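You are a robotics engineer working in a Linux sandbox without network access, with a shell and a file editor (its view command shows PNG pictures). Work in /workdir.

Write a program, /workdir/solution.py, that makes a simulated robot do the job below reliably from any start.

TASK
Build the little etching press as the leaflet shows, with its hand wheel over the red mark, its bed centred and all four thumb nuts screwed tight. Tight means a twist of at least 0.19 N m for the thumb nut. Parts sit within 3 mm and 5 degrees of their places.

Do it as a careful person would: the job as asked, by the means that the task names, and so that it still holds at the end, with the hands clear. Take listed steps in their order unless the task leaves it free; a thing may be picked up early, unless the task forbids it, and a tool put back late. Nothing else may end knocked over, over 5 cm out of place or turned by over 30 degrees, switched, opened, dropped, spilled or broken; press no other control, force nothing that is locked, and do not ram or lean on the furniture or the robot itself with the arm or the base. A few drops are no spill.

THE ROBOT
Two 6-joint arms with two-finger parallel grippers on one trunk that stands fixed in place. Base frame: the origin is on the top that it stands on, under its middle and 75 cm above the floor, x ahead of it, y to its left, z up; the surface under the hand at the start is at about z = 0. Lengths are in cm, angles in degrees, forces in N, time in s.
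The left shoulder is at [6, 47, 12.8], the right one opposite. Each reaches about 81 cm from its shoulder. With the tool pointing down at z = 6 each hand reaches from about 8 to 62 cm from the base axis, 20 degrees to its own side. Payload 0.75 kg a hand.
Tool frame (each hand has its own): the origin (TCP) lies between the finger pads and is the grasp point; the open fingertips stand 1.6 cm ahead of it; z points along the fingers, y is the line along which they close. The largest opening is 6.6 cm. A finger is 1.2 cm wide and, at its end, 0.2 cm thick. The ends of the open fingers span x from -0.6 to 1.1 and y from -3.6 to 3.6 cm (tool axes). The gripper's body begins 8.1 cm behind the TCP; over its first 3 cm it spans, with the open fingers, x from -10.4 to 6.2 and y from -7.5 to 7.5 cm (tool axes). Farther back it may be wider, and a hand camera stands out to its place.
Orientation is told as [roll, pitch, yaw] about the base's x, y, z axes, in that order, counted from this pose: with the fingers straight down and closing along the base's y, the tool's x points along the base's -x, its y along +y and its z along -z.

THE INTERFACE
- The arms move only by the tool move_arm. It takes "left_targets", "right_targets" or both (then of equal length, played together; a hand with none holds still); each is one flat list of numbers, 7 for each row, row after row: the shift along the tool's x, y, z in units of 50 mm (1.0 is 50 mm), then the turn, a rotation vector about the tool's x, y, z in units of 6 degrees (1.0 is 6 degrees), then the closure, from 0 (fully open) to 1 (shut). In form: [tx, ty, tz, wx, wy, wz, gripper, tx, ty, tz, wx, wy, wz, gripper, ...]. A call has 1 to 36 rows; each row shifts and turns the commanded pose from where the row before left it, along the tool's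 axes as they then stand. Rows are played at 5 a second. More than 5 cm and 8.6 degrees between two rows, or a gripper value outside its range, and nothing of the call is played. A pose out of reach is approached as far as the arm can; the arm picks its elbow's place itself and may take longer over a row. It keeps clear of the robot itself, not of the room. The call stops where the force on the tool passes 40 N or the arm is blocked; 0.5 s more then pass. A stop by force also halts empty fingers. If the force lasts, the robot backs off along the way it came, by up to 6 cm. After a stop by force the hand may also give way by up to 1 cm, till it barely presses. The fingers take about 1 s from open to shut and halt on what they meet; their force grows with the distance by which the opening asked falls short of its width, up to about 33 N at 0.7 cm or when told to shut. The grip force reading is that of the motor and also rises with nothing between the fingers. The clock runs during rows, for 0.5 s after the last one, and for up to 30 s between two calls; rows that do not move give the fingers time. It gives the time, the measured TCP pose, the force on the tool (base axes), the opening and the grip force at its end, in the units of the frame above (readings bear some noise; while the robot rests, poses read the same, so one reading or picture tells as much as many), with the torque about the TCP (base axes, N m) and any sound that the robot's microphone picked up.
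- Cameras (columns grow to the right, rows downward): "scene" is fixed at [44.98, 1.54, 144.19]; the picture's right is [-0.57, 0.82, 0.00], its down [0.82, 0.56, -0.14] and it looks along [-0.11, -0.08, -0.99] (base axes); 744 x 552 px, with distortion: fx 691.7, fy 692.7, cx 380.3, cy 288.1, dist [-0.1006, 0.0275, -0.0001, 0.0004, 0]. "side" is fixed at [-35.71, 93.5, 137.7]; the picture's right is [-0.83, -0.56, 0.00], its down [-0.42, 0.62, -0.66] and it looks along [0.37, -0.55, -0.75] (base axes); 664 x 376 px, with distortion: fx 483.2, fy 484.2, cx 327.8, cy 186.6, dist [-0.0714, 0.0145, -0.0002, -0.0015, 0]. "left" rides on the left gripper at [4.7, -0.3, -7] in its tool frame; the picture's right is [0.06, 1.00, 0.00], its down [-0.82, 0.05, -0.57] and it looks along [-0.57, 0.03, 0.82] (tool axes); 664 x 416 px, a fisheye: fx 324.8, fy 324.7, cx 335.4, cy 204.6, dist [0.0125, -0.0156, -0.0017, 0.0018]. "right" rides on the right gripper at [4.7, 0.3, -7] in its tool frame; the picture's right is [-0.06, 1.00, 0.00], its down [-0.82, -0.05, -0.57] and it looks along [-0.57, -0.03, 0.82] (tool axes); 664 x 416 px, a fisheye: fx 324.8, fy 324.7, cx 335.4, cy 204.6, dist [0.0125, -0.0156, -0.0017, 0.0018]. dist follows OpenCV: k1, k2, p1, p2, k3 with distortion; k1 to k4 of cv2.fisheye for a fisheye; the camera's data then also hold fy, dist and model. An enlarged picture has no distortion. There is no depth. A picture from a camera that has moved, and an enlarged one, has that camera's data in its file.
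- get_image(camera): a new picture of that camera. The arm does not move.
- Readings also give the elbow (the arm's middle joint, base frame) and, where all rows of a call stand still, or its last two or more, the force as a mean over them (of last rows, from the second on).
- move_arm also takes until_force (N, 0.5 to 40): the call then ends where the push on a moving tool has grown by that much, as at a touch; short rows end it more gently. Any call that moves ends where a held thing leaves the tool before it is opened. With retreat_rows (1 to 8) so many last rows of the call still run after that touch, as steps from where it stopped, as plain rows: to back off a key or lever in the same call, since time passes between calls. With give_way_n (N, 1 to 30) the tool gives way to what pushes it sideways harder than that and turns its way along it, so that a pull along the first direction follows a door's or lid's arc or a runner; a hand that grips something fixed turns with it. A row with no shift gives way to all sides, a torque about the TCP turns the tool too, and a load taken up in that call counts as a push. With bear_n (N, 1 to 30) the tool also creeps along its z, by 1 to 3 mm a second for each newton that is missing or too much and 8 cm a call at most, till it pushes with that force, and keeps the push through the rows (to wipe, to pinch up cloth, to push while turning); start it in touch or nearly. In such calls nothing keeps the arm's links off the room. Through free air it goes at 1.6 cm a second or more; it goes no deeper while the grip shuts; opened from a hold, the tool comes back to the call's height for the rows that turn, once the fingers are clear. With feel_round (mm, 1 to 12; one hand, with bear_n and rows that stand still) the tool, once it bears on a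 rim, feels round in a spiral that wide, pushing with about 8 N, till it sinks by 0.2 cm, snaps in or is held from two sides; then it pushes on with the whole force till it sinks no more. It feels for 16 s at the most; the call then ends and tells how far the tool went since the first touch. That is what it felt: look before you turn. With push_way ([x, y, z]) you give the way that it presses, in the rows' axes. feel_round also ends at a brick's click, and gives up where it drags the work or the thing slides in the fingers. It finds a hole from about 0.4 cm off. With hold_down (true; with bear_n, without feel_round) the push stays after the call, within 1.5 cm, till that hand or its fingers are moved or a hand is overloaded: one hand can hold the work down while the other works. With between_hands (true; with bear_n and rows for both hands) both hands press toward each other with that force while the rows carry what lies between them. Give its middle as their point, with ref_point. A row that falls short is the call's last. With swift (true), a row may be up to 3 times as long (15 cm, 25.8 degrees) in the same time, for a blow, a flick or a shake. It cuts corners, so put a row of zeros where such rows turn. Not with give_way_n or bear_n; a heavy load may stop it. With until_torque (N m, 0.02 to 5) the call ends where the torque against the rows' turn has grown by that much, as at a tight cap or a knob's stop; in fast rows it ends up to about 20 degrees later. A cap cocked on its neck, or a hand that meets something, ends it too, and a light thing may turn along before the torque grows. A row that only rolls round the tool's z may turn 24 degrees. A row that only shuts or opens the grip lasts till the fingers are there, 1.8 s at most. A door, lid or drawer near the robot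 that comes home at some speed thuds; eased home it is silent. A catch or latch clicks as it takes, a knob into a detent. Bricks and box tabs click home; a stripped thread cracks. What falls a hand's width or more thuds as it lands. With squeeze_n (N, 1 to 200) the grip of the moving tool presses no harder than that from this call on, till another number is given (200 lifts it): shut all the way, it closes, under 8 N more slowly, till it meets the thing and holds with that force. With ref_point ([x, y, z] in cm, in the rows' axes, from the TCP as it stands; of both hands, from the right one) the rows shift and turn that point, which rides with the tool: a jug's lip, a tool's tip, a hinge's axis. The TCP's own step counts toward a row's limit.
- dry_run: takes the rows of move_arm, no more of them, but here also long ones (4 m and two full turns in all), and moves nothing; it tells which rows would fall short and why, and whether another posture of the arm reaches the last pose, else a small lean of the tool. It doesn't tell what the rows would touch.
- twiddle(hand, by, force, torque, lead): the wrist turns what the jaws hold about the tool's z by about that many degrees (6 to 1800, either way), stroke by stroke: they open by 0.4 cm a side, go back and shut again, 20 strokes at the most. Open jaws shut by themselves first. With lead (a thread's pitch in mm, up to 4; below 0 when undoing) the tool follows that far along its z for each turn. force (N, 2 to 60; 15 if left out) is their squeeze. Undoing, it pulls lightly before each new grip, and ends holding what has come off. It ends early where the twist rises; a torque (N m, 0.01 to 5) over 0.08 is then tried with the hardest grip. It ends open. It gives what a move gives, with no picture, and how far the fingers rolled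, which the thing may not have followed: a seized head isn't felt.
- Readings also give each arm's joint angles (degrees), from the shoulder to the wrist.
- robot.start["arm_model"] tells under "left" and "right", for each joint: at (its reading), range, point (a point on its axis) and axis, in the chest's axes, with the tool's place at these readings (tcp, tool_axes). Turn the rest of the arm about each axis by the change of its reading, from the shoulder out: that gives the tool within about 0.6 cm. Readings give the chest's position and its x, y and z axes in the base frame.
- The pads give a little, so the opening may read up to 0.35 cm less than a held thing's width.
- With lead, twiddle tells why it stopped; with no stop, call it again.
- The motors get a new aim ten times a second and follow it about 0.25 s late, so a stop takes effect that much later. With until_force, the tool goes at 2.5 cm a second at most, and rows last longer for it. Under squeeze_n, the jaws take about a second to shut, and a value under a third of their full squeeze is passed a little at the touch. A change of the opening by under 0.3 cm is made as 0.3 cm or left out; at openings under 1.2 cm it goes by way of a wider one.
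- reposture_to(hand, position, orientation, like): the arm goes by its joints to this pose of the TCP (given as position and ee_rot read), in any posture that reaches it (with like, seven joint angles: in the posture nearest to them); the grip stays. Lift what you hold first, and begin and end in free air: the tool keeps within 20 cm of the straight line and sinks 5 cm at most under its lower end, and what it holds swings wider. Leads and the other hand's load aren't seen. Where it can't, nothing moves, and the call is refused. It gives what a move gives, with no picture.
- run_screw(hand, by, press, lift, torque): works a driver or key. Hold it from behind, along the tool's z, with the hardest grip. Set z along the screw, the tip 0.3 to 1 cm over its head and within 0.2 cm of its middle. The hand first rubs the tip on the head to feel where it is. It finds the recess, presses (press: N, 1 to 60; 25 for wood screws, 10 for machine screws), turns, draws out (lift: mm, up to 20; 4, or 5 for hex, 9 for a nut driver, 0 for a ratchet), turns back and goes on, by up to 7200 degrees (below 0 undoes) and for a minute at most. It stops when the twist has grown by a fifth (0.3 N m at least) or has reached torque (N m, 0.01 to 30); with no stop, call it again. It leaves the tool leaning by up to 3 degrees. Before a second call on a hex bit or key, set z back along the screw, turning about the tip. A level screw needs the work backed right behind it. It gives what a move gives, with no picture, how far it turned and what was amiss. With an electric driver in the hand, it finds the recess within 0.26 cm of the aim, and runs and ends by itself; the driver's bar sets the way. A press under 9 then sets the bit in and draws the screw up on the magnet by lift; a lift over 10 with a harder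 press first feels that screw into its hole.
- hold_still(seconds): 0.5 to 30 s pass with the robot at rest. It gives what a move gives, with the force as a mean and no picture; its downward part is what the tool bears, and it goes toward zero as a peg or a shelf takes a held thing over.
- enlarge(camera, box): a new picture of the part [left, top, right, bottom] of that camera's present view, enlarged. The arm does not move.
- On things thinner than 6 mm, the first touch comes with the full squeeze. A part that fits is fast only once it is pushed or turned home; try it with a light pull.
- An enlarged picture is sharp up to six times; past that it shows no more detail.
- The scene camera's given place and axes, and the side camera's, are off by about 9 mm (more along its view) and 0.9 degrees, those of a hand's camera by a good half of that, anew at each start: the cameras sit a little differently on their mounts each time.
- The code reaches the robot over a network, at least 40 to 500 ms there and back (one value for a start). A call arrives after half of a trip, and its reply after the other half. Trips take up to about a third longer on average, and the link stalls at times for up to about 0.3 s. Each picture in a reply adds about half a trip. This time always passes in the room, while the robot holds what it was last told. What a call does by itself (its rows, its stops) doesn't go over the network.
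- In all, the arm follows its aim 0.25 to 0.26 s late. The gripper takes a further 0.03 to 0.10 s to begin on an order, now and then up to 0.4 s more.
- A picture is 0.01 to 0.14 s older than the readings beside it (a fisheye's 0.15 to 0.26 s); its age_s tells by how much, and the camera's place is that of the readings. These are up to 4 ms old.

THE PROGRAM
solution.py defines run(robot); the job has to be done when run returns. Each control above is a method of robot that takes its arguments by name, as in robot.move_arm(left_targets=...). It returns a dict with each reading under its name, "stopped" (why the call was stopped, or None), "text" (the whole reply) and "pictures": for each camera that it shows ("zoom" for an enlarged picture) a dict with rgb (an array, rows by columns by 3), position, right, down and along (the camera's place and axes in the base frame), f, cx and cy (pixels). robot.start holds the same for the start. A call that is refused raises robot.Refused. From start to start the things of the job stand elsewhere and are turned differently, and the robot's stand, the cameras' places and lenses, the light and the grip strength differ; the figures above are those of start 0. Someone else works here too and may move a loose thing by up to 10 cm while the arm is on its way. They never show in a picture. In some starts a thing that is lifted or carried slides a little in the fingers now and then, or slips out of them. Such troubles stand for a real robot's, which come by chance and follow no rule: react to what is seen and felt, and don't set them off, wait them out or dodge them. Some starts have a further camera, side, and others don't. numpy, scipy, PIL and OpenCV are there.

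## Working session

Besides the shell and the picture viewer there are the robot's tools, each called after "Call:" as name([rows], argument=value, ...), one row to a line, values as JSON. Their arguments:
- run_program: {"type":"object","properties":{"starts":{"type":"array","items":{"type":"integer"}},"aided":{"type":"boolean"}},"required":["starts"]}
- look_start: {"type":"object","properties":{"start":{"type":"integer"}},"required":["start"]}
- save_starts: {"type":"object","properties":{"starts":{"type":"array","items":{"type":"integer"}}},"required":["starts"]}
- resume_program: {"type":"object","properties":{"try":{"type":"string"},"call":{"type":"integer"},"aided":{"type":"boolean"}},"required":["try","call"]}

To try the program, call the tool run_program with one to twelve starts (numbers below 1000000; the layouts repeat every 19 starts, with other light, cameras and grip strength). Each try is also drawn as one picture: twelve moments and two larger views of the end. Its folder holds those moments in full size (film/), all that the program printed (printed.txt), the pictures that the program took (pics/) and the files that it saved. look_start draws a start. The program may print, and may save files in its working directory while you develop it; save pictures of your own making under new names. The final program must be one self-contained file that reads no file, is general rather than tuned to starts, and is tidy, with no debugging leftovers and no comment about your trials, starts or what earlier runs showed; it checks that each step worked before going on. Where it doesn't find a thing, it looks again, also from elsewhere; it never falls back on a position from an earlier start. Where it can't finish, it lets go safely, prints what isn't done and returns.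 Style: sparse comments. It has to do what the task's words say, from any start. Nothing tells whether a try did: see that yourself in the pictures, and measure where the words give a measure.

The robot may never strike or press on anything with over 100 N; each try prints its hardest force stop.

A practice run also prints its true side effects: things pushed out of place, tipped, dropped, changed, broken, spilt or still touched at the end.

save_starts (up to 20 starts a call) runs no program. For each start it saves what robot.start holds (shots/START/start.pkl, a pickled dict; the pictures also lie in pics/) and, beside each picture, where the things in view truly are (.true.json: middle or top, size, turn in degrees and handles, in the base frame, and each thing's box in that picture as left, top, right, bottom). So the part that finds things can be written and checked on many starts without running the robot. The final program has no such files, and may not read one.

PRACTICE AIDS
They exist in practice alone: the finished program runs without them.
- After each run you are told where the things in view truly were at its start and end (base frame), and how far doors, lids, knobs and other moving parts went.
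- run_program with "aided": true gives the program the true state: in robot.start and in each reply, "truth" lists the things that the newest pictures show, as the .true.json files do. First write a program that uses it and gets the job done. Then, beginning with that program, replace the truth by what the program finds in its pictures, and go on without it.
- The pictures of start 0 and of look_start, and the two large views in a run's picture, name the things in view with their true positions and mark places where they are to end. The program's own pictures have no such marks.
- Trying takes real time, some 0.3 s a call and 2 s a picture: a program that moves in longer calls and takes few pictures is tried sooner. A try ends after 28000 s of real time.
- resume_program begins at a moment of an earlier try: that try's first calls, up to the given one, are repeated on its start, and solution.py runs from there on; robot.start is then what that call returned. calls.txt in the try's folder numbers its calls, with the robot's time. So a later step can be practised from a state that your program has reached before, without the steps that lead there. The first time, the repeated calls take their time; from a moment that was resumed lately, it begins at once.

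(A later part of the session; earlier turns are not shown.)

```bash
cd /workdir && sed -n 260,500p src/60_job.py; cat dev/trace.py; cat dev/lg.sh
```

```text
            rivals = [Fit(views, shape, shifted(error @ place, rise * Z), loose((0.2, 0.2, 0.3), 4.0), others=others)
                      for rise in np.arange(0, seat.entry + 0.7, 0.6)]
            best = max([best] + [fit for fit in rivals if fit.score > best.score + 0.07], key=lambda fit: fit.score)
        thing.T = inv(error) @ best.T
        miss = gap(thing.T, place)
        if best.score < 0.3:
            self.lost(thing)
        elif norm(miss[:3] / seat.slack) < 1 and norm(miss[3:5] if shape.spin or seat.kind is SLEEVE else miss[3:]) < 3.5:
            thing.T, thing.seated, seat.thing = place, True, thing

    def measure(self, arm, thing, prior):
        """Renews the pose of a part in the press. Gives its place in the base's frame."""
        views = arm.study(apply(thing.T, thing.shape.hull))
        error = self.base_seen(arm, views)
        fit = Fit(views, thing.shape, error @ thing.T, prior, others=[(other, error @ T) for other, T in self.space.placed([thing])])
        if fit.score < 0.35:
            raise Stopped(f"the {thing.kind.name} is not seen")
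        thing.T = inv(error) @ fit.T
        return fit.T[:3, 3], (inv(self.space.B) @ thing.T)[:3, 3]

    # handling

    def holds(self):
        """Whether the load is still between the fingers; if not, it is looked for."""
        load = self.load
        if load.arm.read("grip_width") > load.width - 0.75:
            return True
        self.load, place = None, load.pose[:3, 3] * [1, 1, 0]
        self.back_off(load.arm)
        self.search(load.thing.kind, place)
        return False

    def pick(self, move):
        arm, thing = move.arm, move.stop.thing
        tips = corners((0, -move.opening / 2, TIP), (1, move.opening / 2, TIP))
        arm.grip(move.opening)
        top = min(apply(thing.T, thing.shape.hull)[:, 2].max() - apply(move.above(0), tips)[:, 2].min(), 3.0)
        arm.lower(move.above(top + 0.5), tips, 2.0)
        arm.settle(move.above(top + 0.5), tips, (0.15, 0.15, 0.3))
        if all(arm.lower(move.above(height), tips, 1.0) for height in [top - 1] * int(top > move.rise + 1.8) + [move.rise]):
            arm.settle(move.above(move.rise), tips, (0.25, 0.25, 0.15), 2)
            if abs(arm.grip(0) + 0.1 - move.width) < 0.45:
                held = inv(arm.pose) @ thing.T
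                held[1, 3] = 0
                self.load = Load(arm, thing, inv(held), move.width)
                self.space.take(thing)
        if not self.load:
            self.failures.append((arm, move.above(0)))
            arm.grip(move.opening)
        arm.bias[:] = 0
        arm.glide(move.hover, 1.2)

    def release(self, move):
        load, self.load = self.load, None
        load.thing.T = load.pose
        self.space.things.append(load.thing)
        load.arm.grip(move.opening)
        load.arm.bias[:] = 0
        here = load.arm.pose
        load.arm.glide(shifted(here, (move.hover[2, 3] - here[2, 3]) * Z), 1.2)

    def put_down(self, move):
        arm, hull = move.arm, apply(inv(move.tool), self.load.thing.shape.hull)
        if arm.lower(move.above(2.4), hull, 2.0) and arm.lower(move.above(0.9), hull, 1.5):
            arm.settle(move.above(0.9), hull, (0.3, 0.3, 0.25))
            arm.lower(move.above(-0.15), hull, 0.6)
        self.release(move)

    def set_aside(self, seat):
        move = Plan(self.space, seat, [], self.load, []).aside()
        self.travel(move.arm, move.hover)
        self.put_down(move)

    def insert(self, move, error):
        """Lines the load up over its seat and lowers it. Returns whether it went in."""
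        arm, seat, shape = move.arm, move.stop.seat, self.load.thing.shape
        low = apply(move.pose, shape.hull)[:, 2] < move.pose[2, 3] - 0.2
        points = apply(inv(move.tool), shape.hull[low] * [0.75, 0.75, 1])
        arm.lower(error @ move.above(seat.entry + 0.35), points, 1.5)
        arm.settle(error @ move.above(seat.entry + 0.35), points, (0.07, 0.07, 0.22), 12)
        if arm.lower(error @ move.above(max(seat.entry - 1.0, move.rise)), points, 0.4):
            if seat.entry - 1.0 < move.rise or arm.lower(error @ move.above(move.rise), points, 0.7) or seat.threaded:
                return True
        self.failures.append((arm, move.above(0)))
        arm.bias[:] = 0
        arm.glide(move.hover, 1.2)
        return False

    def fill(self, seat):
        """Brings a part to its seat, a step at a time, and plans anew after each look."""
        space, looked, error, unseen = self.space, None, frame(), 0
        self.failures = []
        for _ in range(60):
            if self.load and not self.holds():
                continue
            things = [thing for thing in space.things if thing.kind is seat.kind and not thing.seated]
            if not self.load and not things:
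                if self.search(seat.kind):
                    continue
                raise Unfinished(f"a {seat.kind.name} was not found")
            things = list(filter(space.on_base, things)) or things
            moves = Plan(space, seat, things, self.load, self.failures).moves
            awkward = not moves and not self.load and seat.kind in (SLEEVE, NUT)
            if awkward:    # a small part can be taken from any side, as if it stood upright, and laid in the open
                things[0].T = frame(things[0].T[:3, 3])
                moves = Plan(space, seat, things, None, self.failures).moves
            if not moves:
                raise Unfinished(f"no way was found to bring a {seat.kind.name} to its place")
            move, arm = moves[0], moves[0].arm
            try:
                subject = move.stop.thing or self.load
                if looked is not subject or not alike(move.hover, arm.pose):
                    self.travel(arm, move.hover)
                    looked = subject
                    if not self.load:
                        self.refind(arm, subject)
                    elif self.holds():
                        views = self.inspect()
                        error = self.base_seen(arm, views) if views and move.stop.seat else frame()
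                        unseen += not views
                        if not views and unseen % 2:
                            self.set_aside(seat)
                    continue
                looked = None
                if not self.load:
                    self.pick(move)
                    if self.load and awkward:
                        self.set_aside(seat)
                elif not move.stop.seat:
                    self.put_down(move)
                elif self.insert(move, error):
                    thing = self.load.thing
                    self.release(move)
                    thing.T = move.pose
                    self.check_seat(arm, thing, seat)
                    if seat.thing:
                        return
            except Stopped:
                looked = None
                self.failures.append((arm, move.above(0)))
                self.back_off(arm)
        raise Unfinished(f"a {seat.kind.name} would not go into its place")

    def tighten(self, seat):
        """Turns a nut down stroke by stroke, slowly for the last two turns, till it has taken well over the twist asked for."""
        nut, twist_wanted, wrung = seat.thing, 0.36, False
        arm = self.nearest(nut.T[:3, 3])
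        R = rot(Z * (heading(nut.T[:3, 3] - arm.shoulder) + 150)) @ DOWN
        for _ in range(30):
            try:
                arm.grip(3.8)
                if norm((arm.pose - nut.T)[:2, 3]) < 0.5:
                    arm.roll(-150 - arm.q[5])
                else:
                    self.back_off(arm)
                    self.travel(arm, frame(nut.T[:3, 3] + 4 * Z, R))
                middle, place = self.measure(arm, nut, loose((0.1, 0.1, 0.2), 1.0))
                height = place[2] - NUT_SEAT
                if wrung and height < 0.15:
                    seat.tight = True
                    return self.back_off(arm)
                T = frame(middle + 1.3 * Z - 0.1 * R[:, 0], R)
                if norm((arm.pose - T)[:2, 3]) > 1 or not arm.lower(T, [O], 1.5):
                    raise Stopped("the fingers are not round the nut")
                arm.settle(T, [O], (0.12, 0.12, 0.15))
                by, pace = (285, 23.9) if height > 0.2 else (200, 5)
                if abs(arm.grip(0) - 2.25) < 0.3 and not arm.roll(by, pace, until_torque=0.2):
                    wrung = any(arm.roll(3) and arm.read("ft_torque")[2] > twist_wanted for _ in range(12))
                    twist_wanted = max(twist_wanted - 0.03, 0.28)
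            except Stopped:
                arm.grip(3.8)
                self.back_off(arm)
        raise Unfinished("a thumb nut would not go tight")

    def centre_bed(self):
        """Looks whether the bed is still centred, and else slides it back by its near end."""
        space, bed = self.space, next(seat.thing for seat in self.seats if seat.kind is BED)
        arm, tips = self.nearest(space.B[:3, 3]), [TIP * Z]
        for _ in range(6):
            end = space.B @ frame((-8.5, 0, 5.95), DOWN)
            try:
                arm.grip(OPEN)
                self.travel(arm, shifted(end, 8 * Z))
                middle, place = self.measure(arm, bed, loose((0.5, 0.06, 0.05), 0.5, space.B))
                if abs(place[0]) < 0.2:
                    return
                end = shifted(end, middle - apply(space.B, (0, 0, place[2])))
                arm.lower(shifted(end, 1.3 * Z), tips, 2.0)
                arm.settle(shifted(end, 1.3 * Z), tips, (0.3, 0.12, 0.25))
                if arm.lower(end, tips, 1.0):
                    arm.grip(0)
                    arm.settle(shifted(arm.pose, -place[0] * space.B[:3, 0]), tips, (0.06, 0.3, 0.3))
            except Stopped:
                pass
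            arm.grip(OPEN)
            self.back_off(arm)
        raise Unfinished("the bed is not centred")

    def build(self):
        self.explore()
        for seat in self.seats:
            self.fill(seat)
            if seat.kind is NUT:
                self.tighten(seat)
        self.centre_bed()

    def finish(self):
        for _ in range(3):
            with contextlib.suppress(Stopped):
                if self.load:
                    self.set_aside(next(seat for seat in self.seats if not seat.thing))
        for arm in self.arms * 2:
            try:
                if arm in self.out:
                    self.park(arm)
            except Stopped:
                self.back_off(arm)


def run(robot):
    job = Job(robot)
    try:
        job.build()
    except (Unfinished, Stopped) as trouble:
        missing = ", ".join(seat.kind.name for seat in job.seats if not seat.thing) or "nothing"
        slack = sum(seat.kind is NUT and not seat.tight for seat in job.seats)
        print(f"Not finished: {trouble}. Not in place: {missing}. Nuts not tight: {slack}.")
    job.finish()
import pickle, time, traceback
np.set_printoptions(precision=2, suppress=True, linewidth=220)
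class Dev: job = None; depth = 0; fits = []; n = 0; f = None; pics = 0
def log(*a):
    if Dev.f is None: Dev.f = open('log.txt', 'w')
    print(f"{Dev.job.link.last['clock'] if Dev.job else 0:6.0f} c{Dev.n}", ' ' * Dev.depth, *a, file=Dev.f, flush=True)
def pose_s(T): return f"{T[:3, 3]} yaw{heading(T[:3, 0]):.0f} tilt{angle(T[:3, 2], Z):.1f}"
_fit = Fit.__init__
def fit_init(self, *a, **k): _fit(self, *a, **k); Dev.fits.append(self)
Fit.__init__ = fit_init
import resource
_call = Link.call
def call(self, control, **k):
    r = _call(self, control, **k); Dev.n += 1
    if r.get('stopped') or any('out of reach' in key for key in r): log('STOP', control, (r.get('stopped') or '')[:150], [(key, str(r[key])[:150]) for key in r if 'reach' in key])
    for key in r:
        if 'sound' in key or 'heard' in key: log('SOUND', r[key])
    return r
Link.call = call
def draw(v, fits):
    im = np.ascontiguousarray(v.rgb[..., ::-1]).copy()
    for f in fits:
        t = Trace(v, f.shape, f.T, f.T[:3, 3], f.others)
        if len(t.uv) > 3:
            for u, o, s in zip(t.uv, *t.measure(3)): cv2.circle(im, tuple((u * 16).round().astype(int)), 20, (0, 255, 0) if s > .4 and abs(o) < 1 else (255, 0, 255), -1, cv2.LINE_AA, 4)
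    return im
def pack(v): return dict(png=cv2.imencode('.png', v.rgb)[1], T=v.T, f=v.f, c=v.c, dist=v.dist, fisheye=v.fisheye, blind=[(s.hull[:, 1].__abs__().min() * 2, T) for s, T in v.blind])
def kind_of(shape): return ([k.name for k in KINDS + (BASE,) if k.shape is shape] + [k.name + '+' for k in KINDS if k.cradled and k.cradled.shape is shape] + ['press'])[0]
def report(tag, fits):
    best = {}
    for f in fits:
        if f.shape not in best or f.score > best[f.shape].score: best[f.shape] = f
    for s, f in best.items(): log(f'  fit {kind_of(s)} {f.score:.2f} n{f.count} d{gap(f.T, f.start)} all', *[f'{g.score:.2f}' for g in fits if g.shape is s][:14])
    views = max((f.views for f in fits), key=len, default=[])
    if views:
        name = f'v{Dev.n:04d}_{tag}'
        cv2.imwrite(name + '.jpg', np.vstack([draw(v, best.values()) for v in views[:2]]))
        pickle.dump(dict(views=[pack(v) for v in views], fits=[dict(kind=kind_of(f.shape), T=f.T, start=f.start, score=f.score, others=[(kind_of(s), T) for s, T in f.others if any(k.shape is s for k in KINDS + (BASE,))]) for f in best.values()]), open(name + '.pkl', 'wb'))
def wrap(cls, name, before=None, after=None, fits=False):
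    inner = getattr(cls, name)
    def outer(self, *a, **k):
        if before: log(name, before(self, *a, **k))
        n = len(Dev.fits); Dev.depth += 1
        try: r = inner(self, *a, **k)
        except Exception as e: log(name, 'RAISED', repr(e)); raise
        finally: Dev.depth -= 1
        if fits: report(name, Dev.fits[n:]); del Dev.fits[n:]
        if after: log(name, '->', after(self, r, *a, **k))
        return r
    setattr(cls, name, outer)
def mv(m): return f"{m.arm.name} ({m.pose[0, 3]:.1f},{m.pose[1, 3]:.1f},{m.pose[2, 3]:.1f}) l{angle(m.hover[:3, 2], -Z):.0f} e{m.arm.body.joints(m.hover)[0, 2]:.0f} r{m.rise:.2f} o{m.opening}"
_job = Job.__init__
def job_init(self, robot):
    Dev.start = dict(robot.start, pictures={k: dict(v, rgb=np.zeros_like(v['rgb'])[:, :, :1].astype(np.uint8).copy()) for k, v in robot.start['pictures'].items() if k in ('left', 'right')})
    _job(self, robot); Dev.job = self
Job.__init__ = job_init
def save(job):
    sp = job.space; Dev.fits.clear()
    d = dict(last={k: v for k, v in job.link.last.items() if k != 'pictures'}, start=Dev.start, n=Dev.n,
        arms=[dict(x=a.body.x, sightings=a.body.sightings, **{k: getattr(a, k) for k in ('closure', 'order', 'aim', 'way', 'bias')}) for a in job.arms],
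        out=[a in job.out for a in job.arms], space={k: getattr(sp, k) for k in ('B', 'outer', 'far')}, table=np.packbits(sp.table), heights=np.round(sp.heights * 10).astype(np.uint8),
        things=[(t.kind.name, t.T, t.seated, t.cradled) for t in sp.things], cradles=[([k.name for k in KINDS if k.cradle is s][0], T) for s, T in sp.vacant], tight=[s.tight for s in job.seats],
        seats=[sp.things.index(s.thing) if s.thing else None for s in job.seats],
        load=job.load and (job.arms.index(job.load.arm), job.load.thing.kind.name, job.load.grasp, job.load.width))
    pickle.dump(d, open(f'ck{Dev.n:04d}.pkl', 'wb'))
def restore(robot, file):
    d = pickle.load(open(file, 'rb')); K = {k.name: k for k in KINDS}
    class Old: start = d['start']
    job = Job(Old); sp = job.space; Dev.start = d['start']; Dev.n = d['n']
    job.link.robot = robot; job.link.last.update(d['last']); job.link.last.update({k: v for k, v in robot.start.items() if k != 'pictures'})
    for a, e in zip(job.arms, d['arms']): a.body.set(e.pop('x')); a.body.sightings = e.pop('sightings'); a.__dict__.update(e)
    job.out = {a for a, o in zip(job.arms, d['out']) if o}; sp.__dict__.update(d['space'])
    sp.table = np.unpackbits(d['table']).reshape(Chart.SIZE) > 0; sp.heights = d['heights'] / 10; sp.mat = sp.heights > 0
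    for name, T, seated, *c in d['things']: sp.things.append(Thing(K[name], T, *c)); sp.things[-1].seated = seated
    sp.vacant = [(K[n].cradle, T) for n, T in d['cradles']]
    for s, t in zip(job.seats, d.get('tight', [])): s.tight = t
    for s, i in zip(job.seats, d['seats']): s.thing = None if i is None else sp.things[i]
    if d['load']: i, name, g, w = d['load']; job.load = Load(job.arms[i], Thing(K[name], frame()), g, w)
    return job
wrap(Job, 'fill', lambda s, seat: (save(s), f'======== {seat.kind.name} {seat.T[:3, 3]} cpu{time.process_time():.0f} MB{resource.getrusage(0).ru_maxrss >> 10}')[1])
wrap(Job, 'calibrate', None, lambda s, r, arm: f'{arm.name} {len(r)} views x {arm.body.x} B {pose_s(s.space.B)}')
wrap(Job, 'spot_base', None, lambda s, r, v: (Dev.fits.clear(), r and f'{r.score:.2f} n{r.count}')[1])
wrap(Job, 'measure', None, lambda s, r, arm, t, p: f'{t.kind.name} {r[1] - (t.kind is NUT) * NUT_SEAT * Z} yaw {heading(t.T[:3, 0]) % 30:.0f}', True)
wrap(Job, 'tighten', lambda s, seat: (save(s), '-------- tighten')[1])
wrap(Job, 'centre_bed', lambda s: (save(s), '-------- bed')[1])
wrap(Job, 'set_aside', lambda s, seat: 'ASIDE')
wrap(Job, 'finish', lambda s: '')
wrap(Arm, 'roll', None, lambda s, r, by, *a, **k: f'{by:.0f} {r} j6 {s.q[5]:.1f} w {s.read("grip_width")} F {s.read("wrist_force")} {s.read("ft_torque")}')
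wrap(Job, 'survey', None, lambda s, r, *a, **k: len(r))
wrap(Job, 'search', lambda s, kind, near=None: f'SEARCH {kind.name} {near}')
wrap(Job, 'back_off', lambda s, arm: f'BACK {arm.name}')
wrap(Job, 'go')
wrap(Job, 'refind', None, lambda s, r, arm, t: pose_s(t.T), True)
wrap(Job, 'inspect', None, lambda s, r: f'{r is not None} held {inv(s.load.grasp)[:3, 3]} w{s.load.arm.read("grip_width")}', True)
wrap(Space, 'rebase', lambda s, T: f'REBASE {pose_s(T)}')
wrap(Job, 'base_seen', None, lambda s, r, arm, v: gap(r @ s.space.B @ frame(10 * Z), s.space.B @ frame(10 * Z)), True)
wrap(Job, 'check_seat', None, lambda s, r, arm, t, seat: f'{"SEATED" if t.seated else "NOT SEATED"} {(inv(s.space.B) @ t.T)[:3, 3] - seat.T[:3, 3]}', True)
wrap(Job, 'pick', lambda s, m: mv(m), lambda s, r, m: f'{"ok" if s.load else "MISSED"} w{m.arm.read("grip_width")}')
wrap(Job, 'put_down', lambda s, m: mv(m))
wrap(Job, 'insert', lambda s, m, e: mv(m), lambda s, r, m, e: 'in' if r else 'BLOCKED')
wrap(Arm, 'glide', None, lambda s, r, T, *a, **k: f'z{T[2, 3]:.2f} miss {gap(T, s.pose)} F{np.array(s.read("wrist_force"))}')
wrap(Plan, '__init__', None, lambda s, r, *a: f'plan {s.cost:.1f} ' + ' | '.join(mv(m) for m in s.moves))
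_find = Chart.find
def find(self, kind, count, area, heights, known, hints=()):
    n = len(Dev.fits); r = _find(self, kind, count, area, heights, known, hints)
    if not hints:
        rest = max([f.score for f in Dev.fits[n:] if all(norm(f.T[:2, 3] - g.T[:2, 3]) > 2 for g in r)] + [0])
        log('find', kind.name, f'next {rest:.2f}', *[f'| {f.worth:.2f} {pose_s(f.T)}' for f in r]); del Dev.fits[n:]
        im = self.rgb[..., ::-1].astype(np.uint8).copy(); im[~area] //= 3
        for m, c in ((heights > 0, (255, 0, 0)), (self.apart(list(known) + [(kind.shape, f.T) for f in r]) == 0, (0, 0, 255))): cv2.drawContours(im, cv2.findContours(m.astype(np.uint8), cv2.RETR_LIST, cv2.CHAIN_APPROX_NONE)[0], -1, c, 1)
        cv2.imwrite(f'chart{Dev.n:04d}.jpg', im[::-1, ::-1])
    return r
Chart.find = find
_run = run
RESUME = None
def resumed(robot):
    job = restore(robot, RESUME)
    try:
        for seat in job.seats:
            if not seat.thing: job.fill(seat)
            if seat.kind is NUT and not seat.tight: job.tighten(seat)
        job.centre_bed()
    except (Unfinished, Stopped) as e: log('UNFINISHED', e); print('UNFINISHED', e)
    job.finish()
def run(robot):
    try: (resumed if RESUME else _run)(robot)
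    except Exception: log(traceback.format_exc()); print('CRASH', traceback.format_exc()[-600:])
    log('END', time.process_time())
#!/bin/bash
# lg.sh run from to [all]
f=/workdir/runs/$1/log.txt
if [ -z "$4" ]; then pat="glide ->\|roll ->\|base_seen ->\|fit base\|spot_base"; else pat="XXXX"; fi
awk -v a=$2 -v b=$3 '{c=substr($2,2)+0; if (c>=a && c<=b) print}' $f | grep -v "$pat" | sed 's/__init__ -> //; s/stopped in //; s/  */ /g' | cut -c1-${W:-175}
```

```bash
cd /workdir && cat dev/off.py; cat dev/plan2.py dev/det2.py dev/stats.py; ls runs; df -h /workdir | tail -1
```

```text
import pickle, sys, time, glob
for f in sorted(glob.glob('/workdir/src/*.py')): exec(compile(open(f).read(), f, 'exec'))
np.set_printoptions(precision=2, suppress=True, linewidth=200)
def mkview(e, file):
    T = e['T']
    v = View(dict(rgb=cv2.imread(file)[..., ::-1], position=T[:3, 3], right=T[:3, 0], down=T[:3, 1], along=T[:3, 2], f=e['f'][0], fy=e['f'][1], cx=e['c'][0], cy=e['c'][1], dist=e['dist'], model='fisheye' if e['fisheye'] else None))
    if e.get('mount') is not None: v.blind = [(finger_shape(e.get('w', OPEN)), inv(e['mount']))]
    return v
def load8(run):
    D = pickle.load(open(f'/workdir/runs/{run}/log.pkl', 'rb'))
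    return D, {e['name']: (e, mkview(e, f"/workdir/runs/{run}/{e['name']}.png")) for e in D['log'] if 'T' in e}
def bgr(v, scale=1): return cv2.resize(np.ascontiguousarray(v.rgb[..., ::-1]), None, fx=scale, fy=scale, interpolation=cv2.INTER_CUBIC)
def overlay(v, shape, T, others=(), scale=1, im=None, r=20):
    if im is None: im = bgr(v, scale)
    t = Trace(v, shape, T, T[:3, 3], others)
    if len(t.uv) < 4: return im
    o, s = t.measure(3)
    for u, oo, ss in zip(t.uv, o, s):
        cv2.circle(im, tuple((((u + .5) * scale - .5) * 16).round().astype(int)), r, (0, 255, 0) if ss > .4 and abs(oo) < 1 else (255, 0, 255), -1, cv2.LINE_AA, 4)
    return im
def mont(ims, ncol, out='/workdir/pics/m.png', scale=1):
    ims = [cv2.resize(i, None, fx=scale, fy=scale, interpolation=cv2.INTER_AREA) for i in ims]
    H = max(i.shape[0] for i in ims); W = max(i.shape[1] for i in ims)
    ims = [cv2.copyMakeBorder(i, 0, H - i.shape[0], 0, W - i.shape[1], 0) for i in ims]
    while len(ims) % ncol: ims.append(np.zeros_like(ims[0]))
    cv2.imwrite(out, np.vstack([np.hstack(ims[i:i + ncol]) for i in range(0, len(ims), ncol)]))
import json, os, re
def jview(f):
    d = json.load(open(f[:-4] + '.json')); d['rgb'] = cv2.imread(f)[..., ::-1]; return View(d)
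def unpack(e):
    T = e['T']
    v = View(dict(rgb=cv2.imdecode(e['png'], 1), position=T[:3, 3], right=T[:3, 0], down=T[:3, 1], along=T[:3, 2], f=e['f'][0], fy=e['f'][1], cx=e['c'][0], cy=e['c'][1], dist=e['dist'], model='fisheye' if e['fisheye'] else None))
    v.blind = [(finger_shape(round(w, 1)), T) for w, T in e['blind']]
    return v
NAMES = {'bearing block': BLOCK, 'lower press roller': LOWER, 'thin bed roller': THIN, 'spacer sleeve': SLEEVE, 'press bed': BED, 'top press roller': TOP, 'bridge bar': BAR, 'thumb nut': NUT}
def layout(s):
    out = []
    for f in glob.glob(f'/workdir/shots/{s % 19}/**/*.true.json', recursive=True):
        d = json.load(open(f)); d = d if isinstance(d, list) else d.get('things', d)
        for t in d:
            if t['name'] in NAMES and all(norm(np.subtract(t['centre'], u['centre'])) > .5 for u in out): out.append(t)
    return out
def old_job(run, ck=None):
    d = pickle.load(open(ck or sorted(glob.glob(f'/workdir/runs/{run}/ck*.pkl'))[0], 'rb'))
    class Old: start = d['start']
    job = Job(Old)
    for a, e in zip(job.arms, d['arms']): a.body.set(e['x'])
    job.space.B = d['space']['B']
    return job, d
def survey_of(run):
    job, d = old_job(run); s = int(run.split('start')[1])
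    n = sum('get_image' in l for l in open(f'/workdir/runs/{run}/calls.txt').readlines()[:d['n']])
    views = []
    for f in [f for f in sorted(glob.glob(f'/workdir/runs/{run}/pics/*.png')) if '/000_' not in f][:n]:
        v = jview(f); arm = job.arms['right' in f]
        v.q = inverse(shifted(v.T @ inv(arm.body.stated), -arm.shoulder), arm.lengths)[0]
        views.append(arm.mount(v, v.q))
    truth = layout(s); low = [t for t in truth if t['name'].startswith('lower')][0]['centre']
    M = job.space.B @ inv(frame((round(low[0] - 32.85) + 27.85, low[1] - 18.5, 2)))
    return job, views, [(NAMES[t['name']], apply(M, t['centre']), t.get('tilt', 0)) for t in truth]
SURVEYS = ['011_start0', '011_start3', '011_start13', '011_start17'] + [f'014_start{s}' for s in (20, 25, 27, 28, 30, 34)]
exec(open('/workdir/dev/off.py').read())
for run in sys.argv[1:]:
    job, views, truth = survey_of(run); sp = job.space; t0 = time.process_time()
    job.stock(Chart(views)); print(run, len(sp.things), f'{time.process_time() - t0:.0f}s')
    for seat in job.seats:
        t0 = time.process_time()
        things = [t for t in sp.things if t.kind is seat.kind and not t.seated]
        if not things: print('  NONE', seat.kind.name); continue
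        p = Plan(sp, seat, things, None, [])
        if not p.moves: print('  NO PLAN', seat.kind.name, [t.T[:3, 3] for t in things]); continue
        m = p.moves[0]; t = m.stop.thing
        if seat.kind is SLEEVE or p.cost > 9: print(f'  {seat.kind.name} {p.cost:.1f} {time.process_time() - t0:.1f}s r{norm((t.T[:3, 3] - m.arm.shoulder)[:2]):.1f}', *[f"| {m.arm.name[0]} ({m.pose[0, 3]:.0f},{m.pose[1, 3]:.0f}) l{angle(m.hover[:3, 2], -Z):.0f} r{m.rise:.2f}" for m in p.moves])
        sp.take(t); sp.things.append(t); t.T = p.moves[-1].pose; t.seated = True
exec(open('/workdir/dev/off.py').read())
from multiprocessing import Pool
def one(run):
    job, views, truth = survey_of(run); sp = job.space; t0 = time.process_time(); out = []
    chart = Chart(views)
    F0 = Chart.find; got = {}
    def find(self, kind, count, *a, **k): r = F0(self, kind, count, *a, **k); got[kind.name] = got.get(kind.name, ([], []))[0] + r, getattr(self, 'rejected', []); return r
    Chart.find = find
    job.stock(chart)
    Chart.find = F0
    for kind in KINDS:
        fits, rej = got[kind.name]; s = ''
        want = [t for t in truth if t[0] is kind]
        for f in fits:
            c = apply(f.T, (kind.shape.hull.min(0) + kind.shape.hull.max(0)) / 2)
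            d, t = min(((norm(c - t[1]), t) for t in want), key=lambda x: x[0])
            tilt = angle(f.T[:3, 2], Z); tilt = min(tilt, 180 - tilt) if kind in (SLEEVE, BAR, BED) else tilt
            bad = d > 0.6 and not (kind is NUT and d > 2 or kind is SLEEVE and len(want) < 4 and d > 2) or not kind.cradle and d < 2 and abs(tilt - t[2]) > 15
            s += f' {f.worth:.2f}' + (f'!{d:.1f}@{c.round(0)}t{tilt:.0f}' if bad else '')
        out.append(f'{kind.name[:3]}{s}' + ' MISS' * (kind.count - len(fits)) + (f'({max(rej):.2f})' if rej else ''))
    im = chart.rgb[..., ::-1].astype(np.uint8).copy(); im[~sp.table] //= 3
    for m, c in ((sp.heights > 0, (255, 0, 0)), (chart.apart(sp.placed() + sp.cradles) == 0, (0, 0, 255))): cv2.drawContours(im, cv2.findContours(m.astype(np.uint8), cv2.RETR_LIST, cv2.CHAIN_APPROX_NONE)[0], -1, c, 1)
    cv2.imwrite(f'/workdir/pics/det_{run}.png', im[::-1, ::-1])
    return f'{run} {time.process_time() - t0:.0f}s ' + ' | '.join(out)
with Pool(2) as p:
    for line in p.imap(one, sys.argv[1:] or SURVEYS): print(line, flush=True)
import sys, re, glob, collections
S = collections.defaultdict(list)
for f in [f for p in sys.argv[1:] for f in sorted(glob.glob(f'/workdir/runs/{p}/log.txt'))]:
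    L = open(f).read().split('\n'); pend = []
    for l in L:
        m = re.search(r'  fit (.*?) (\d\.\d\d) n(\d+)', l)
        if m: pend.append(m.groups())
        m = re.search(r'(\w+) ->', l)
        if m and m.group(1) in ('refind', 'inspect', 'check_seat', 'base_seen', 'gauge'):
            for k, s, n in pend: S[m.group(1), k].append(s[1:])
            pend = []
for k in sorted(S): print(*k, len(S[k]), ' '.join(sorted(S[k])[:22]))
002_start6
003_start8
004_start8
005_start14
005_start6
005_start8
006_start17
007_start14
007_start3
007_start6
007_start8
008_start17
008_start3
009_start14
009_start8
010_start0
010_start3
011_start0
011_start13
011_start17
011_start3
012_start13
013_start13
014_start20
014_start25
014_start27
014_start28
014_start30
014_start34
015_start3
016_start3
017_start0
017_start1
017_start13
017_start17
017_start2
017_start4
017_start6
017_start9
/dev/vda        252G  4.0G   78G   5% /
```

```bash
cd /workdir && dev/lg.sh 017_start17 0 330 | head -150
```

```text
 11 c8 rebase REBASE [32.56 -7.59 2.29] yaw-3 tilt0.9
 45 c26 calibrate -> right 7 views x [-0. -0.18 0.35 0.67 0.09 -2.75 0. -0. -0.03 0.25 0.03 0.14 0.51 0.98 -0.3 0.18 -0.03 -0. 0. -0.02] B [32.44 -6.35 2. ] yaw0 tilt0.0
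 71 c44 go RAISED Stopped('no free way')
 71 c44 back_off BACK right
 85 c52 survey -> 15
 128 c74 calibrate -> left 7 views x [ 0.61 0.57 0.17 -1.5 0.95 -5.8 -0.03 0.16 0.01 -0.1 -0.56 -0.16 -0.07 -0.41 0.21 0.31 0.01 0. 0. 0. ] B [32.44 -6.35 2. ] yaw0 tilt0.0
 135 c80 go RAISED Stopped('no free way')
 135 c80 back_off BACK left
 160 c97 go RAISED Stopped('no free way')
 160 c97 back_off BACK left
 162 c99 survey -> 14
 162 c99 rebase REBASE [32.44 -6.35 2. ] yaw0 tilt0.0
 162 c99 find top roller next 0.00 | 0.42 [ 39.61 -34.79 3.89] yaw0 tilt0.6
 162 c99 find bed next 0.51 | 0.75 [ 33.95 -19.01 1.44] yaw5 tilt0.9
 162 c99 find bearing block next 0.31 | 0.67 [29.29 10.93 2.29] yaw14 tilt0.5 | 0.64 [26.88 21.63 2.29] yaw0 tilt0.5 | 0.62 [44.3 37.24 0.88] yaw-172 tilt90.0 | 0.60 [51.04 21
 162 c99 find bridge bar next 0.35 | 0.81 [26.58 35.87 1.09] yaw55 tilt8.1 | 0.70 [26.87 26.62 1.27] yaw0 tilt1.7
 162 c99 find thin roller next 0.00 | 0.76 [35.41 27.14 2.03] yaw0 tilt1.3 | 0.74 [41.41 27.16 2.04] yaw0 tilt2.3
 162 c99 find thumb nut next 0.00 | 0.70 [ 17.76 -15.62 0.79] yaw-2 tilt1.7 | 0.61 [ 37.06 -48.84 0.84] yaw3 tilt0.0 | 0.55 [ 30.02 -33.97 1.64] yaw-0 tilt0.0 | 0.55 [ 29.17 -
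 162 c99 find lower roller next 0.35 | 0.64 [37.43 12.15 2.59] yaw0 tilt0.0
 162 c99 find sleeve next 0.54 | 0.63 [ 19.13 -43.77 0.8 ] yaw-84 tilt90.0 | 0.57 [ 23.14 -32.02 1.5 ] yaw-0 tilt0.0 | 0.48 [ 19.84 -38.17 0.7 ] yaw-0 tilt0.0 | 0.37 [ 50.92 -
 162 c99 fill ======== bearing block [ 0. -5. 1.5] cpu33 MB272
 162 c99 plan 6.1 left (26.9,21.6,2.3) l0 e105 r0.00 o3.4 | left (14.0,0.0,1.5) l0 e68 r0.00 o2.7 | right (14.0,0.0,1.5) l0 e69 r0.00 o2.7 | right (32.4,-11.4,3.5) l0 e69 r0.1
 196 c104 search SEARCH bearing block [26.88 21.63 0. ]
 207 c111 survey -> 2
 207 c111 find bearing block next 0.58 | 0.66 [34.26 20.77 2.3 ] yaw1 tilt0.0
 207 c111 fit bearing block 0.22 n294 d[ 1.27 -0.9 0.23 1.29 2.32 0.45] all 0.20 0.22 0.13 0.15
 207 c111 refind -> [26.88 21.63 2.29] yaw0 tilt0.5
 207 c111 plan 6.1 left (29.3,10.9,2.3) l1 e82 r0.00 o3.4 | left (14.0,0.0,1.5) l0 e68 r0.00 o2.7 | right (14.0,0.0,1.5) l0 e69 r0.00 o2.7 | right (32.4,-11.4,3.5) l0 e69 r0.1
 216 c116 fit bearing block 0.71 n253 d[ 0.1 0.02 -0.11 0.8 -0.91 0.1 ] all 0.71 0.70 0.67 0.67 0.71 0.70 0.71 0.70 0.28 0.21 0.38 0.32 0.36 0.30
 216 c116 refind -> [29.31 10.94 2.31] yaw14 tilt0.1
 216 c116 plan 5.7 left (29.3,10.9,2.3) l0 e81 r0.00 o3.4 | left (14.0,0.0,1.5) l0 e68 r0.00 o2.7 | right (14.0,0.0,1.5) l0 e69 r0.00 o2.7 | right (32.4,-11.4,3.5) l0 e69 r0.1
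 216 c116 pick left (29.3,10.9,2.3) l0 e81 r0.00 o3.4
 229 c123 pick -> ok w1.72
 229 c123 plan 5.5 left (14.0,0.0,1.5) l0 e69 r0.00 o2.7 | right (14.0,0.0,1.5) l0 e69 r0.00 o2.7 | right (32.4,-11.4,3.5) l0 e69 r0.10 o2.7
 234 c127 fit bearing block 0.69 n222 d[-0.03 0. 0.02 0.03 0.08 -0.57] all 0.69
 234 c127 inspect -> True held [0.37 0. 0.71] w1.72
 234 c127 plan 5.6 left (14.0,0.0,1.5) l0 e69 r0.00 o2.7 | right (14.0,0.0,1.5) l0 e69 r0.00 o2.7 | right (32.4,-11.4,3.5) l0 e69 r0.10 o2.7
 234 c127 put_down left (14.0,0.0,1.5) l0 e69 r0.00 o2.7
 243 c132 plan 2.1 right (14.0,-0.1,1.5) l0 e69 r0.00 o3.4 | right (32.4,-11.4,3.5) l0 e69 r0.10 o2.7
 254 c138 fit bearing block 0.71 n245 d[ 0.01 0.02 -0.04 -0.12 0.4 0.06] all 0.71 0.71 0.67 0.65 0.71 0.71 0.65 0.71 0.26 0.21 0.33 0.33 0.32 0.30
 254 c138 refind -> [14.05 -0.12 1.49] yaw-0 tilt0.3
 254 c138 plan 1.7 right (14.1,-0.1,1.5) l0 e68 r0.00 o3.4 | right (32.4,-11.4,3.5) l0 e69 r0.10 o2.7
 254 c138 pick right (14.1,-0.1,1.5) l0 e68 r0.00 o3.4
 267 c145 pick -> ok w1.72
 267 c145 plan 1.5 right (32.4,-11.4,3.5) l0 e69 r0.10 o2.7
 275 c149 fit bearing block 0.65 n186 d[-0.01 -0.01 -0.04 -0.25 0.41 0.02] all 0.65
 275 c149 inspect -> True held [0.34 0.01 0.72] w1.72
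 275 c149 plan 1.4 right (32.4,-11.4,3.5) l1 e69 r0.10 o2.7
 275 c149 insert right (32.4,-11.4,3.5) l1 e69 r0.10 o2.7
 287 c157 insert -> in
 293 c163 fit bearing block 0.61 n178 d[-0.05 -0.02 0.03 0.06 -0.13 -0.54] all 0.61
 293 c163 check_seat -> SEATED [ 0. -0. 0.]
 293 c163 fill ======== bearing block [0. 5. 1.5] cpu45 MB283
 293 c163 plan 3.6 left (51.0,21.7,1.9) l4 e58 r0.00 o3.4 | left (32.4,-1.4,3.5) l9 e31 r1.30 o2.7
 309 c169 fit bearing block 0.76 n252 d[-0.1 0.01 0.2 -1.43 1.53 0.04] all 0.76 0.41 0.71 0.42 0.70 0.40 0.37 0.28 0.24 0.38 0.34 0.33 0.30 0.28
 309 c169 refind -> [50.94 21.71 2.06] yaw138 tilt8.8
 309 c169 plan 3.2 left (50.9,21.7,2.1) l6 e57 r0.00 o3.4 | left (32.4,-1.4,3.5) l9 e31 r1.30 o2.7
 309 c169 pick left (50.9,21.7,2.1) l6 e57 r0.00 o3.4
 321 c176 pick -> ok w1.76
 321 c176 plan 3.6 left (32.4,-1.4,3.5) l9 e32 r1.30 o2.7
 334 c181 fit bearing block 0.76 n241 d[ 0.07 -0. 0.01 -0.26 -0.61 -0.29] all 0.76
 334 c181 inspect -> True held [0.46 0. 0.61] w1.76
 334 c181 plan 3.3 left (32.4,-1.4,3.5) l8 e31 r1.30 o2.7
 334 c181 insert left (32.4,-1.4,3.5) l8 e31 r1.30 o2.7
 346 c190 STOP move_arm row 11 (left hand): the force on the tool passed its limit at 46 N (the readings are from after the stop); the commanded pose is now the me []
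 346 c190 glide RAISED Stopped('row 11 (left hand): the force on the tool passed its limit at 46 N (the readings are from after the stop); the commanded pose is now the measur
 346 c190 insert RAISED Stopped('row 11 (left hand): the force on the tool passed its limit at 46 N (the readings are from after the stop); the commanded pose is now the measu
 346 c190 back_off BACK left
 348 c192 plan 5.8 left (32.4,-1.4,3.5) l8 e31 r1.30 o2.7
 351 c196 fit bearing block 0.75 n234 d[ 0.02 -0.02 0.21 0.71 1.01 -0.38] all 0.75
 351 c196 inspect -> True held [0.51 0.02 0.41] w1.76
 351 c196 plan 6.3 left (14.0,0.0,1.5) l9 e66 r0.00 o2.7 | right (14.0,0.0,1.5) l0 e69 r0.00 o2.7 | right (32.4,-1.4,3.5) l0 e36 r0.10 o2.7
 361 c200 fit bearing block 0.70 n231 d[ 0.02 0.01 -0.03 0.5 -0.75 0.02] all 0.70
 361 c200 inspect -> True held [0.48 0.03 0.44] w1.76
 361 c200 plan 6.3 left (14.0,0.0,1.5) l10 e67 r0.00 o2.7 | right (14.0,0.0,1.5) l0 e69 r0.00 o2.7 | right (32.4,-1.4,3.5) l0 e36 r0.10 o2.7
 361 c200 put_down left (14.0,0.0,1.5) l10 e67 r0.00 o2.7
 370 c205 plan 2.5 right (14.0,0.0,1.5) l0 e68 r0.00 o3.4 | right (32.4,-1.4,3.5) l0 e36 r0.10 o2.7
 381 c211 fit bearing block 0.72 n236 d[ 0.05 -0.01 -0.01 0.05 0.34 0.16] all 0.72 0.72 0.67 0.66 0.72 0.72 0.42 0.38 0.32 0.26 0.32 0.30 0.33 0.29
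 381 c211 refind -> [14.05 -0.01 1.49] yaw0 tilt0.3
 381 c211 plan 2.1 right (14.0,-0.0,1.5) l0 e68 r0.00 o3.4 | right (32.4,-1.4,3.5) l0 e36 r0.10 o2.7
 381 c211 pick right (14.0,-0.0,1.5) l0 e68 r0.00 o3.4
 393 c218 pick -> ok w1.76
 393 c218 plan 1.6 right (32.4,-1.4,3.5) l0 e37 r0.10 o2.7
 401 c222 fit bearing block 0.68 n205 d[ 0.03 -0.02 -0. 0.13 0.08 -0.25] all 0.68
 401 c222 inspect -> True held [0.25 0.02 0.57] w1.76
 401 c222 plan 1.4 right (32.4,-1.4,3.5) l0 e37 r0.10 o2.7
 401 c222 insert right (32.4,-1.4,3.5) l0 e37 r0.10 o2.7
 408 c225 insert -> in
 415 c231 fit bearing block 0.69 n182 d[-0.05 -0.07 0.03 0.32 -0.16 0.05] all 0.69
 415 c231 check_seat -> SEATED [0. 0. 0.]
 415 c231 fill ======== lower roller [0. 0. 2.3] cpu53 MB293
 415 c231 plan 4.9 left (37.4,12.2,2.6) l0 e69 r0.00 o4.6 | left (14.0,0.0,1.5) l0 e67 r0.00 o3.9 | right (14.0,0.0,1.5) l0 e68 r0.00 o3.9 | right (32.4,-6.4,4.3) l0 e55 r0.10
 429 c237 fit lower roller+ 0.60 n288 d[ 0.03 -0.01 0.02 0.66 -0.5 0.17] all 0.60 0.60
 429 c237 refind -> [37.46 12.14 2.62] yaw0 tilt0.8
 429 c237 plan 4.5 left (37.5,12.1,2.6) l1 e68 r0.00 o4.6 | left (14.0,0.0,1.5) l0 e67 r0.00 o3.9 | right (14.0,0.0,1.5) l0 e68 r0.00 o3.9 | right (32.4,-6.4,4.3) l0 e55 r0.10
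 429 c237 pick left (37.5,12.1,2.6) l1 e68 r0.00 o4.6
 441 c244 pick -> ok w2.93
 441 c244 plan 4.5 left (14.0,0.0,1.5) l0 e67 r0.00 o3.9 | right (14.0,0.0,1.5) l0 e68 r0.00 o3.9 | right (32.4,-6.4,4.3) l0 e55 r0.10 o3.9
 446 c248 fit lower roller 0.72 n165 d[ 0.01 -0.04 -0.09 -0.63 -0.01 -0.13] all 0.72
 446 c248 inspect -> True held [0.38 0.01 1.06] w2.93
 446 c248 plan 4.5 left (14.0,0.0,1.5) l1 e66 r0.00 o3.9 | right (14.0,0.0,1.5) l0 e68 r0.00 o3.9 | right (32.4,-6.4,4.3) l0 e55 r0.10 o3.9
 446 c248 put_down left (14.0,0.0,1.5) l1 e66 r0.00 o3.9
 453 c253 plan 0.9 right (14.0,-0.1,1.4) l0 e67 r0.00 o4.6 | right (32.4,-6.4,4.3) l0 e55 r0.10 o3.9
 465 c259 fit lower roller 0.57 n196 d[-0.01 0.07 -0.33 2.57 0. -0.23] all 0.57 0.44 0.57 0.44 0.16 0.17
 465 c259 refind -> [14. 0. 1.09] yaw-0 tilt2.4
 465 c259 plan 0.5 right (14.0,0.0,1.1) l2 e71 r0.00 o4.6 | right (32.4,-6.4,4.3) l0 e55 r0.10 o3.9
 465 c259 pick right (14.0,0.0,1.1) l2 e71 r0.00 o4.6
 476 c267 pick -> ok w2.93
 476 c267 plan 0.5 right (32.4,-6.4,4.3) l0 e53 r0.10 o3.9
 480 c271 fit lower roller 0.59 n137 d[-0.01 -0.03 0.34 -2.59 0. 0.24] all 0.59
 480 c271 inspect -> True held [0.37 0.02 0.52] w2.93
 480 c271 plan 0.1 right (32.4,-6.4,4.3) l3 e56 r0.10 o3.9
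 480 c271 insert right (32.4,-6.4,4.3) l3 e56 r0.10 o3.9
 488 c276 insert -> in
 495 c282 fit lower roller 0.52 n155 d[ 0. -0.01 -0.01 0.01 -0. 0.19] all 0.52 0.46 0.36 0.39 0.39 0.34
 495 c282 check_seat -> SEATED [0. 0. 0.]
 495 c282 fill ======== thin roller [-7.5 0. 3. ] cpu57 MB293
 495 c282 plan 1.9 left (35.4,27.1,2.0) l9 e96 r0.00 o3.2 | left (24.9,-6.4,5.0) l9 e34 r0.10 o2.5
 506 c288 fit thin roller+ 0.65 n289 d[-0.01 0.07 0.02 0.26 -1.23 0.32] all 0.64 0.64 0.65 0.64
 506 c288 refind -> [35.43 27.11 2.02] yaw0 tilt1.3
 506 c288 plan 1.5 left (35.4,27.1,2.0) l9 e96 r0.00 o3.2 | left (24.9,-6.4,5.0) l9 e34 r0.10 o2.5
 506 c288 pick left (35.4,27.1,2.0) l9 e96 r0.00 o3.2
 515 c293 pick -> ok w1.47
 515 c293 plan 1.3 left (24.9,-6.4,5.0) l9 e35 r0.10 o2.5
 523 c297 fit thin roller 0.64 n137 d[-0. -0. -0.03 -0.58 -0.01 -0.08] all 0.64
 523 c297 inspect -> True held [0.35 0. 0.9 ] w1.47
 523 c297 plan 1.0 left (24.9,-6.4,5.0) l9 e34 r0.10 o2.5
 523 c297 insert left (24.9,-6.4,5.0) l9 e34 r0.10 o2.5
 528 c300 insert -> in
 535 c306 fit thin roller 0.63 n148 d[-0. -0.03 -0.66 -1.86 -0. -0.03] all 0.55 0.62 0.63 0.50 0.40 0.37
 535 c306 check_seat -> SEATED [0. 0. 0.]
 535 c306 fill ======== thin roller [7.5 0. 3. ] cpu58 MB293
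 535 c306 plan 5.3 left (41.4,27.2,2.0) l2 e90 r0.00 o3.2 | left (14.0,0.0,0.8) l0 e68 r0.00 o2.5 | right (14.0,0.0,0.8) l9 e57 r0.00 o2.5 | right (39.9,-6.3,5.0) l9 e49 r0.10
 545 c311 fit thin roller+ 0.62 n289 d[ 0.02 -0. 0.04 1.59 1.37 0.09] all 0.62 0.60
 545 c311 refind -> [41.43 27.15 2.09] yaw0 tilt1.8
 545 c311 plan 4.9 left (41.4,27.2,2.1) l2 e87 r0.00 o3.2 | left (14.0,0.0,0.8) l0 e68 r0.00 o2.5 | right (14.0,0.0,0.8) l9 e57 r0.00 o2.5 | right (39.9,-6.3,5.0) l9 e49 r0.10
 545 c311 pick left (41.4,27.2,2.1) l2 e87 r0.00 o3.2
 554 c316 pick -> ok w1.47
 554 c316 plan 5.1 left (14.0,0.0,0.8) l0 e68 r0.04 o2.5 | right (14.0,0.0,0.8) l9 e57 r0.00 o2.5 | right (39.9,-6.3,5.0) l9 e49 r0.10 o2.5
 560 c320 fit thin roller 0.69 n145 d[ 0.01 -0.05 -0.12 -0.83 -0.01 -0.08] all 0.69
 560 c320 inspect -> True held [0.29 0.01 1.02] w1.47
 560 c320 plan 4.8 left (14.0,0.0,0.8) l1 e67 r0.00 o2.5 | right (14.0,0.0,0.8) l1 e67 r0.00 o2.5 | right (39.9,-6.3,5.0) l1 e38 r0.10 o2.5
 560 c320 put_down left (14.0,0.0,0.8) l1 e67 r0.00 o2.5
 568 c325 plan 1.3 right (14.1,0.0,0.8) l9 e80 r0.00 o3.2 | right (39.9,-6.3,5.0) l9 e47 r0.10 o2.5
```

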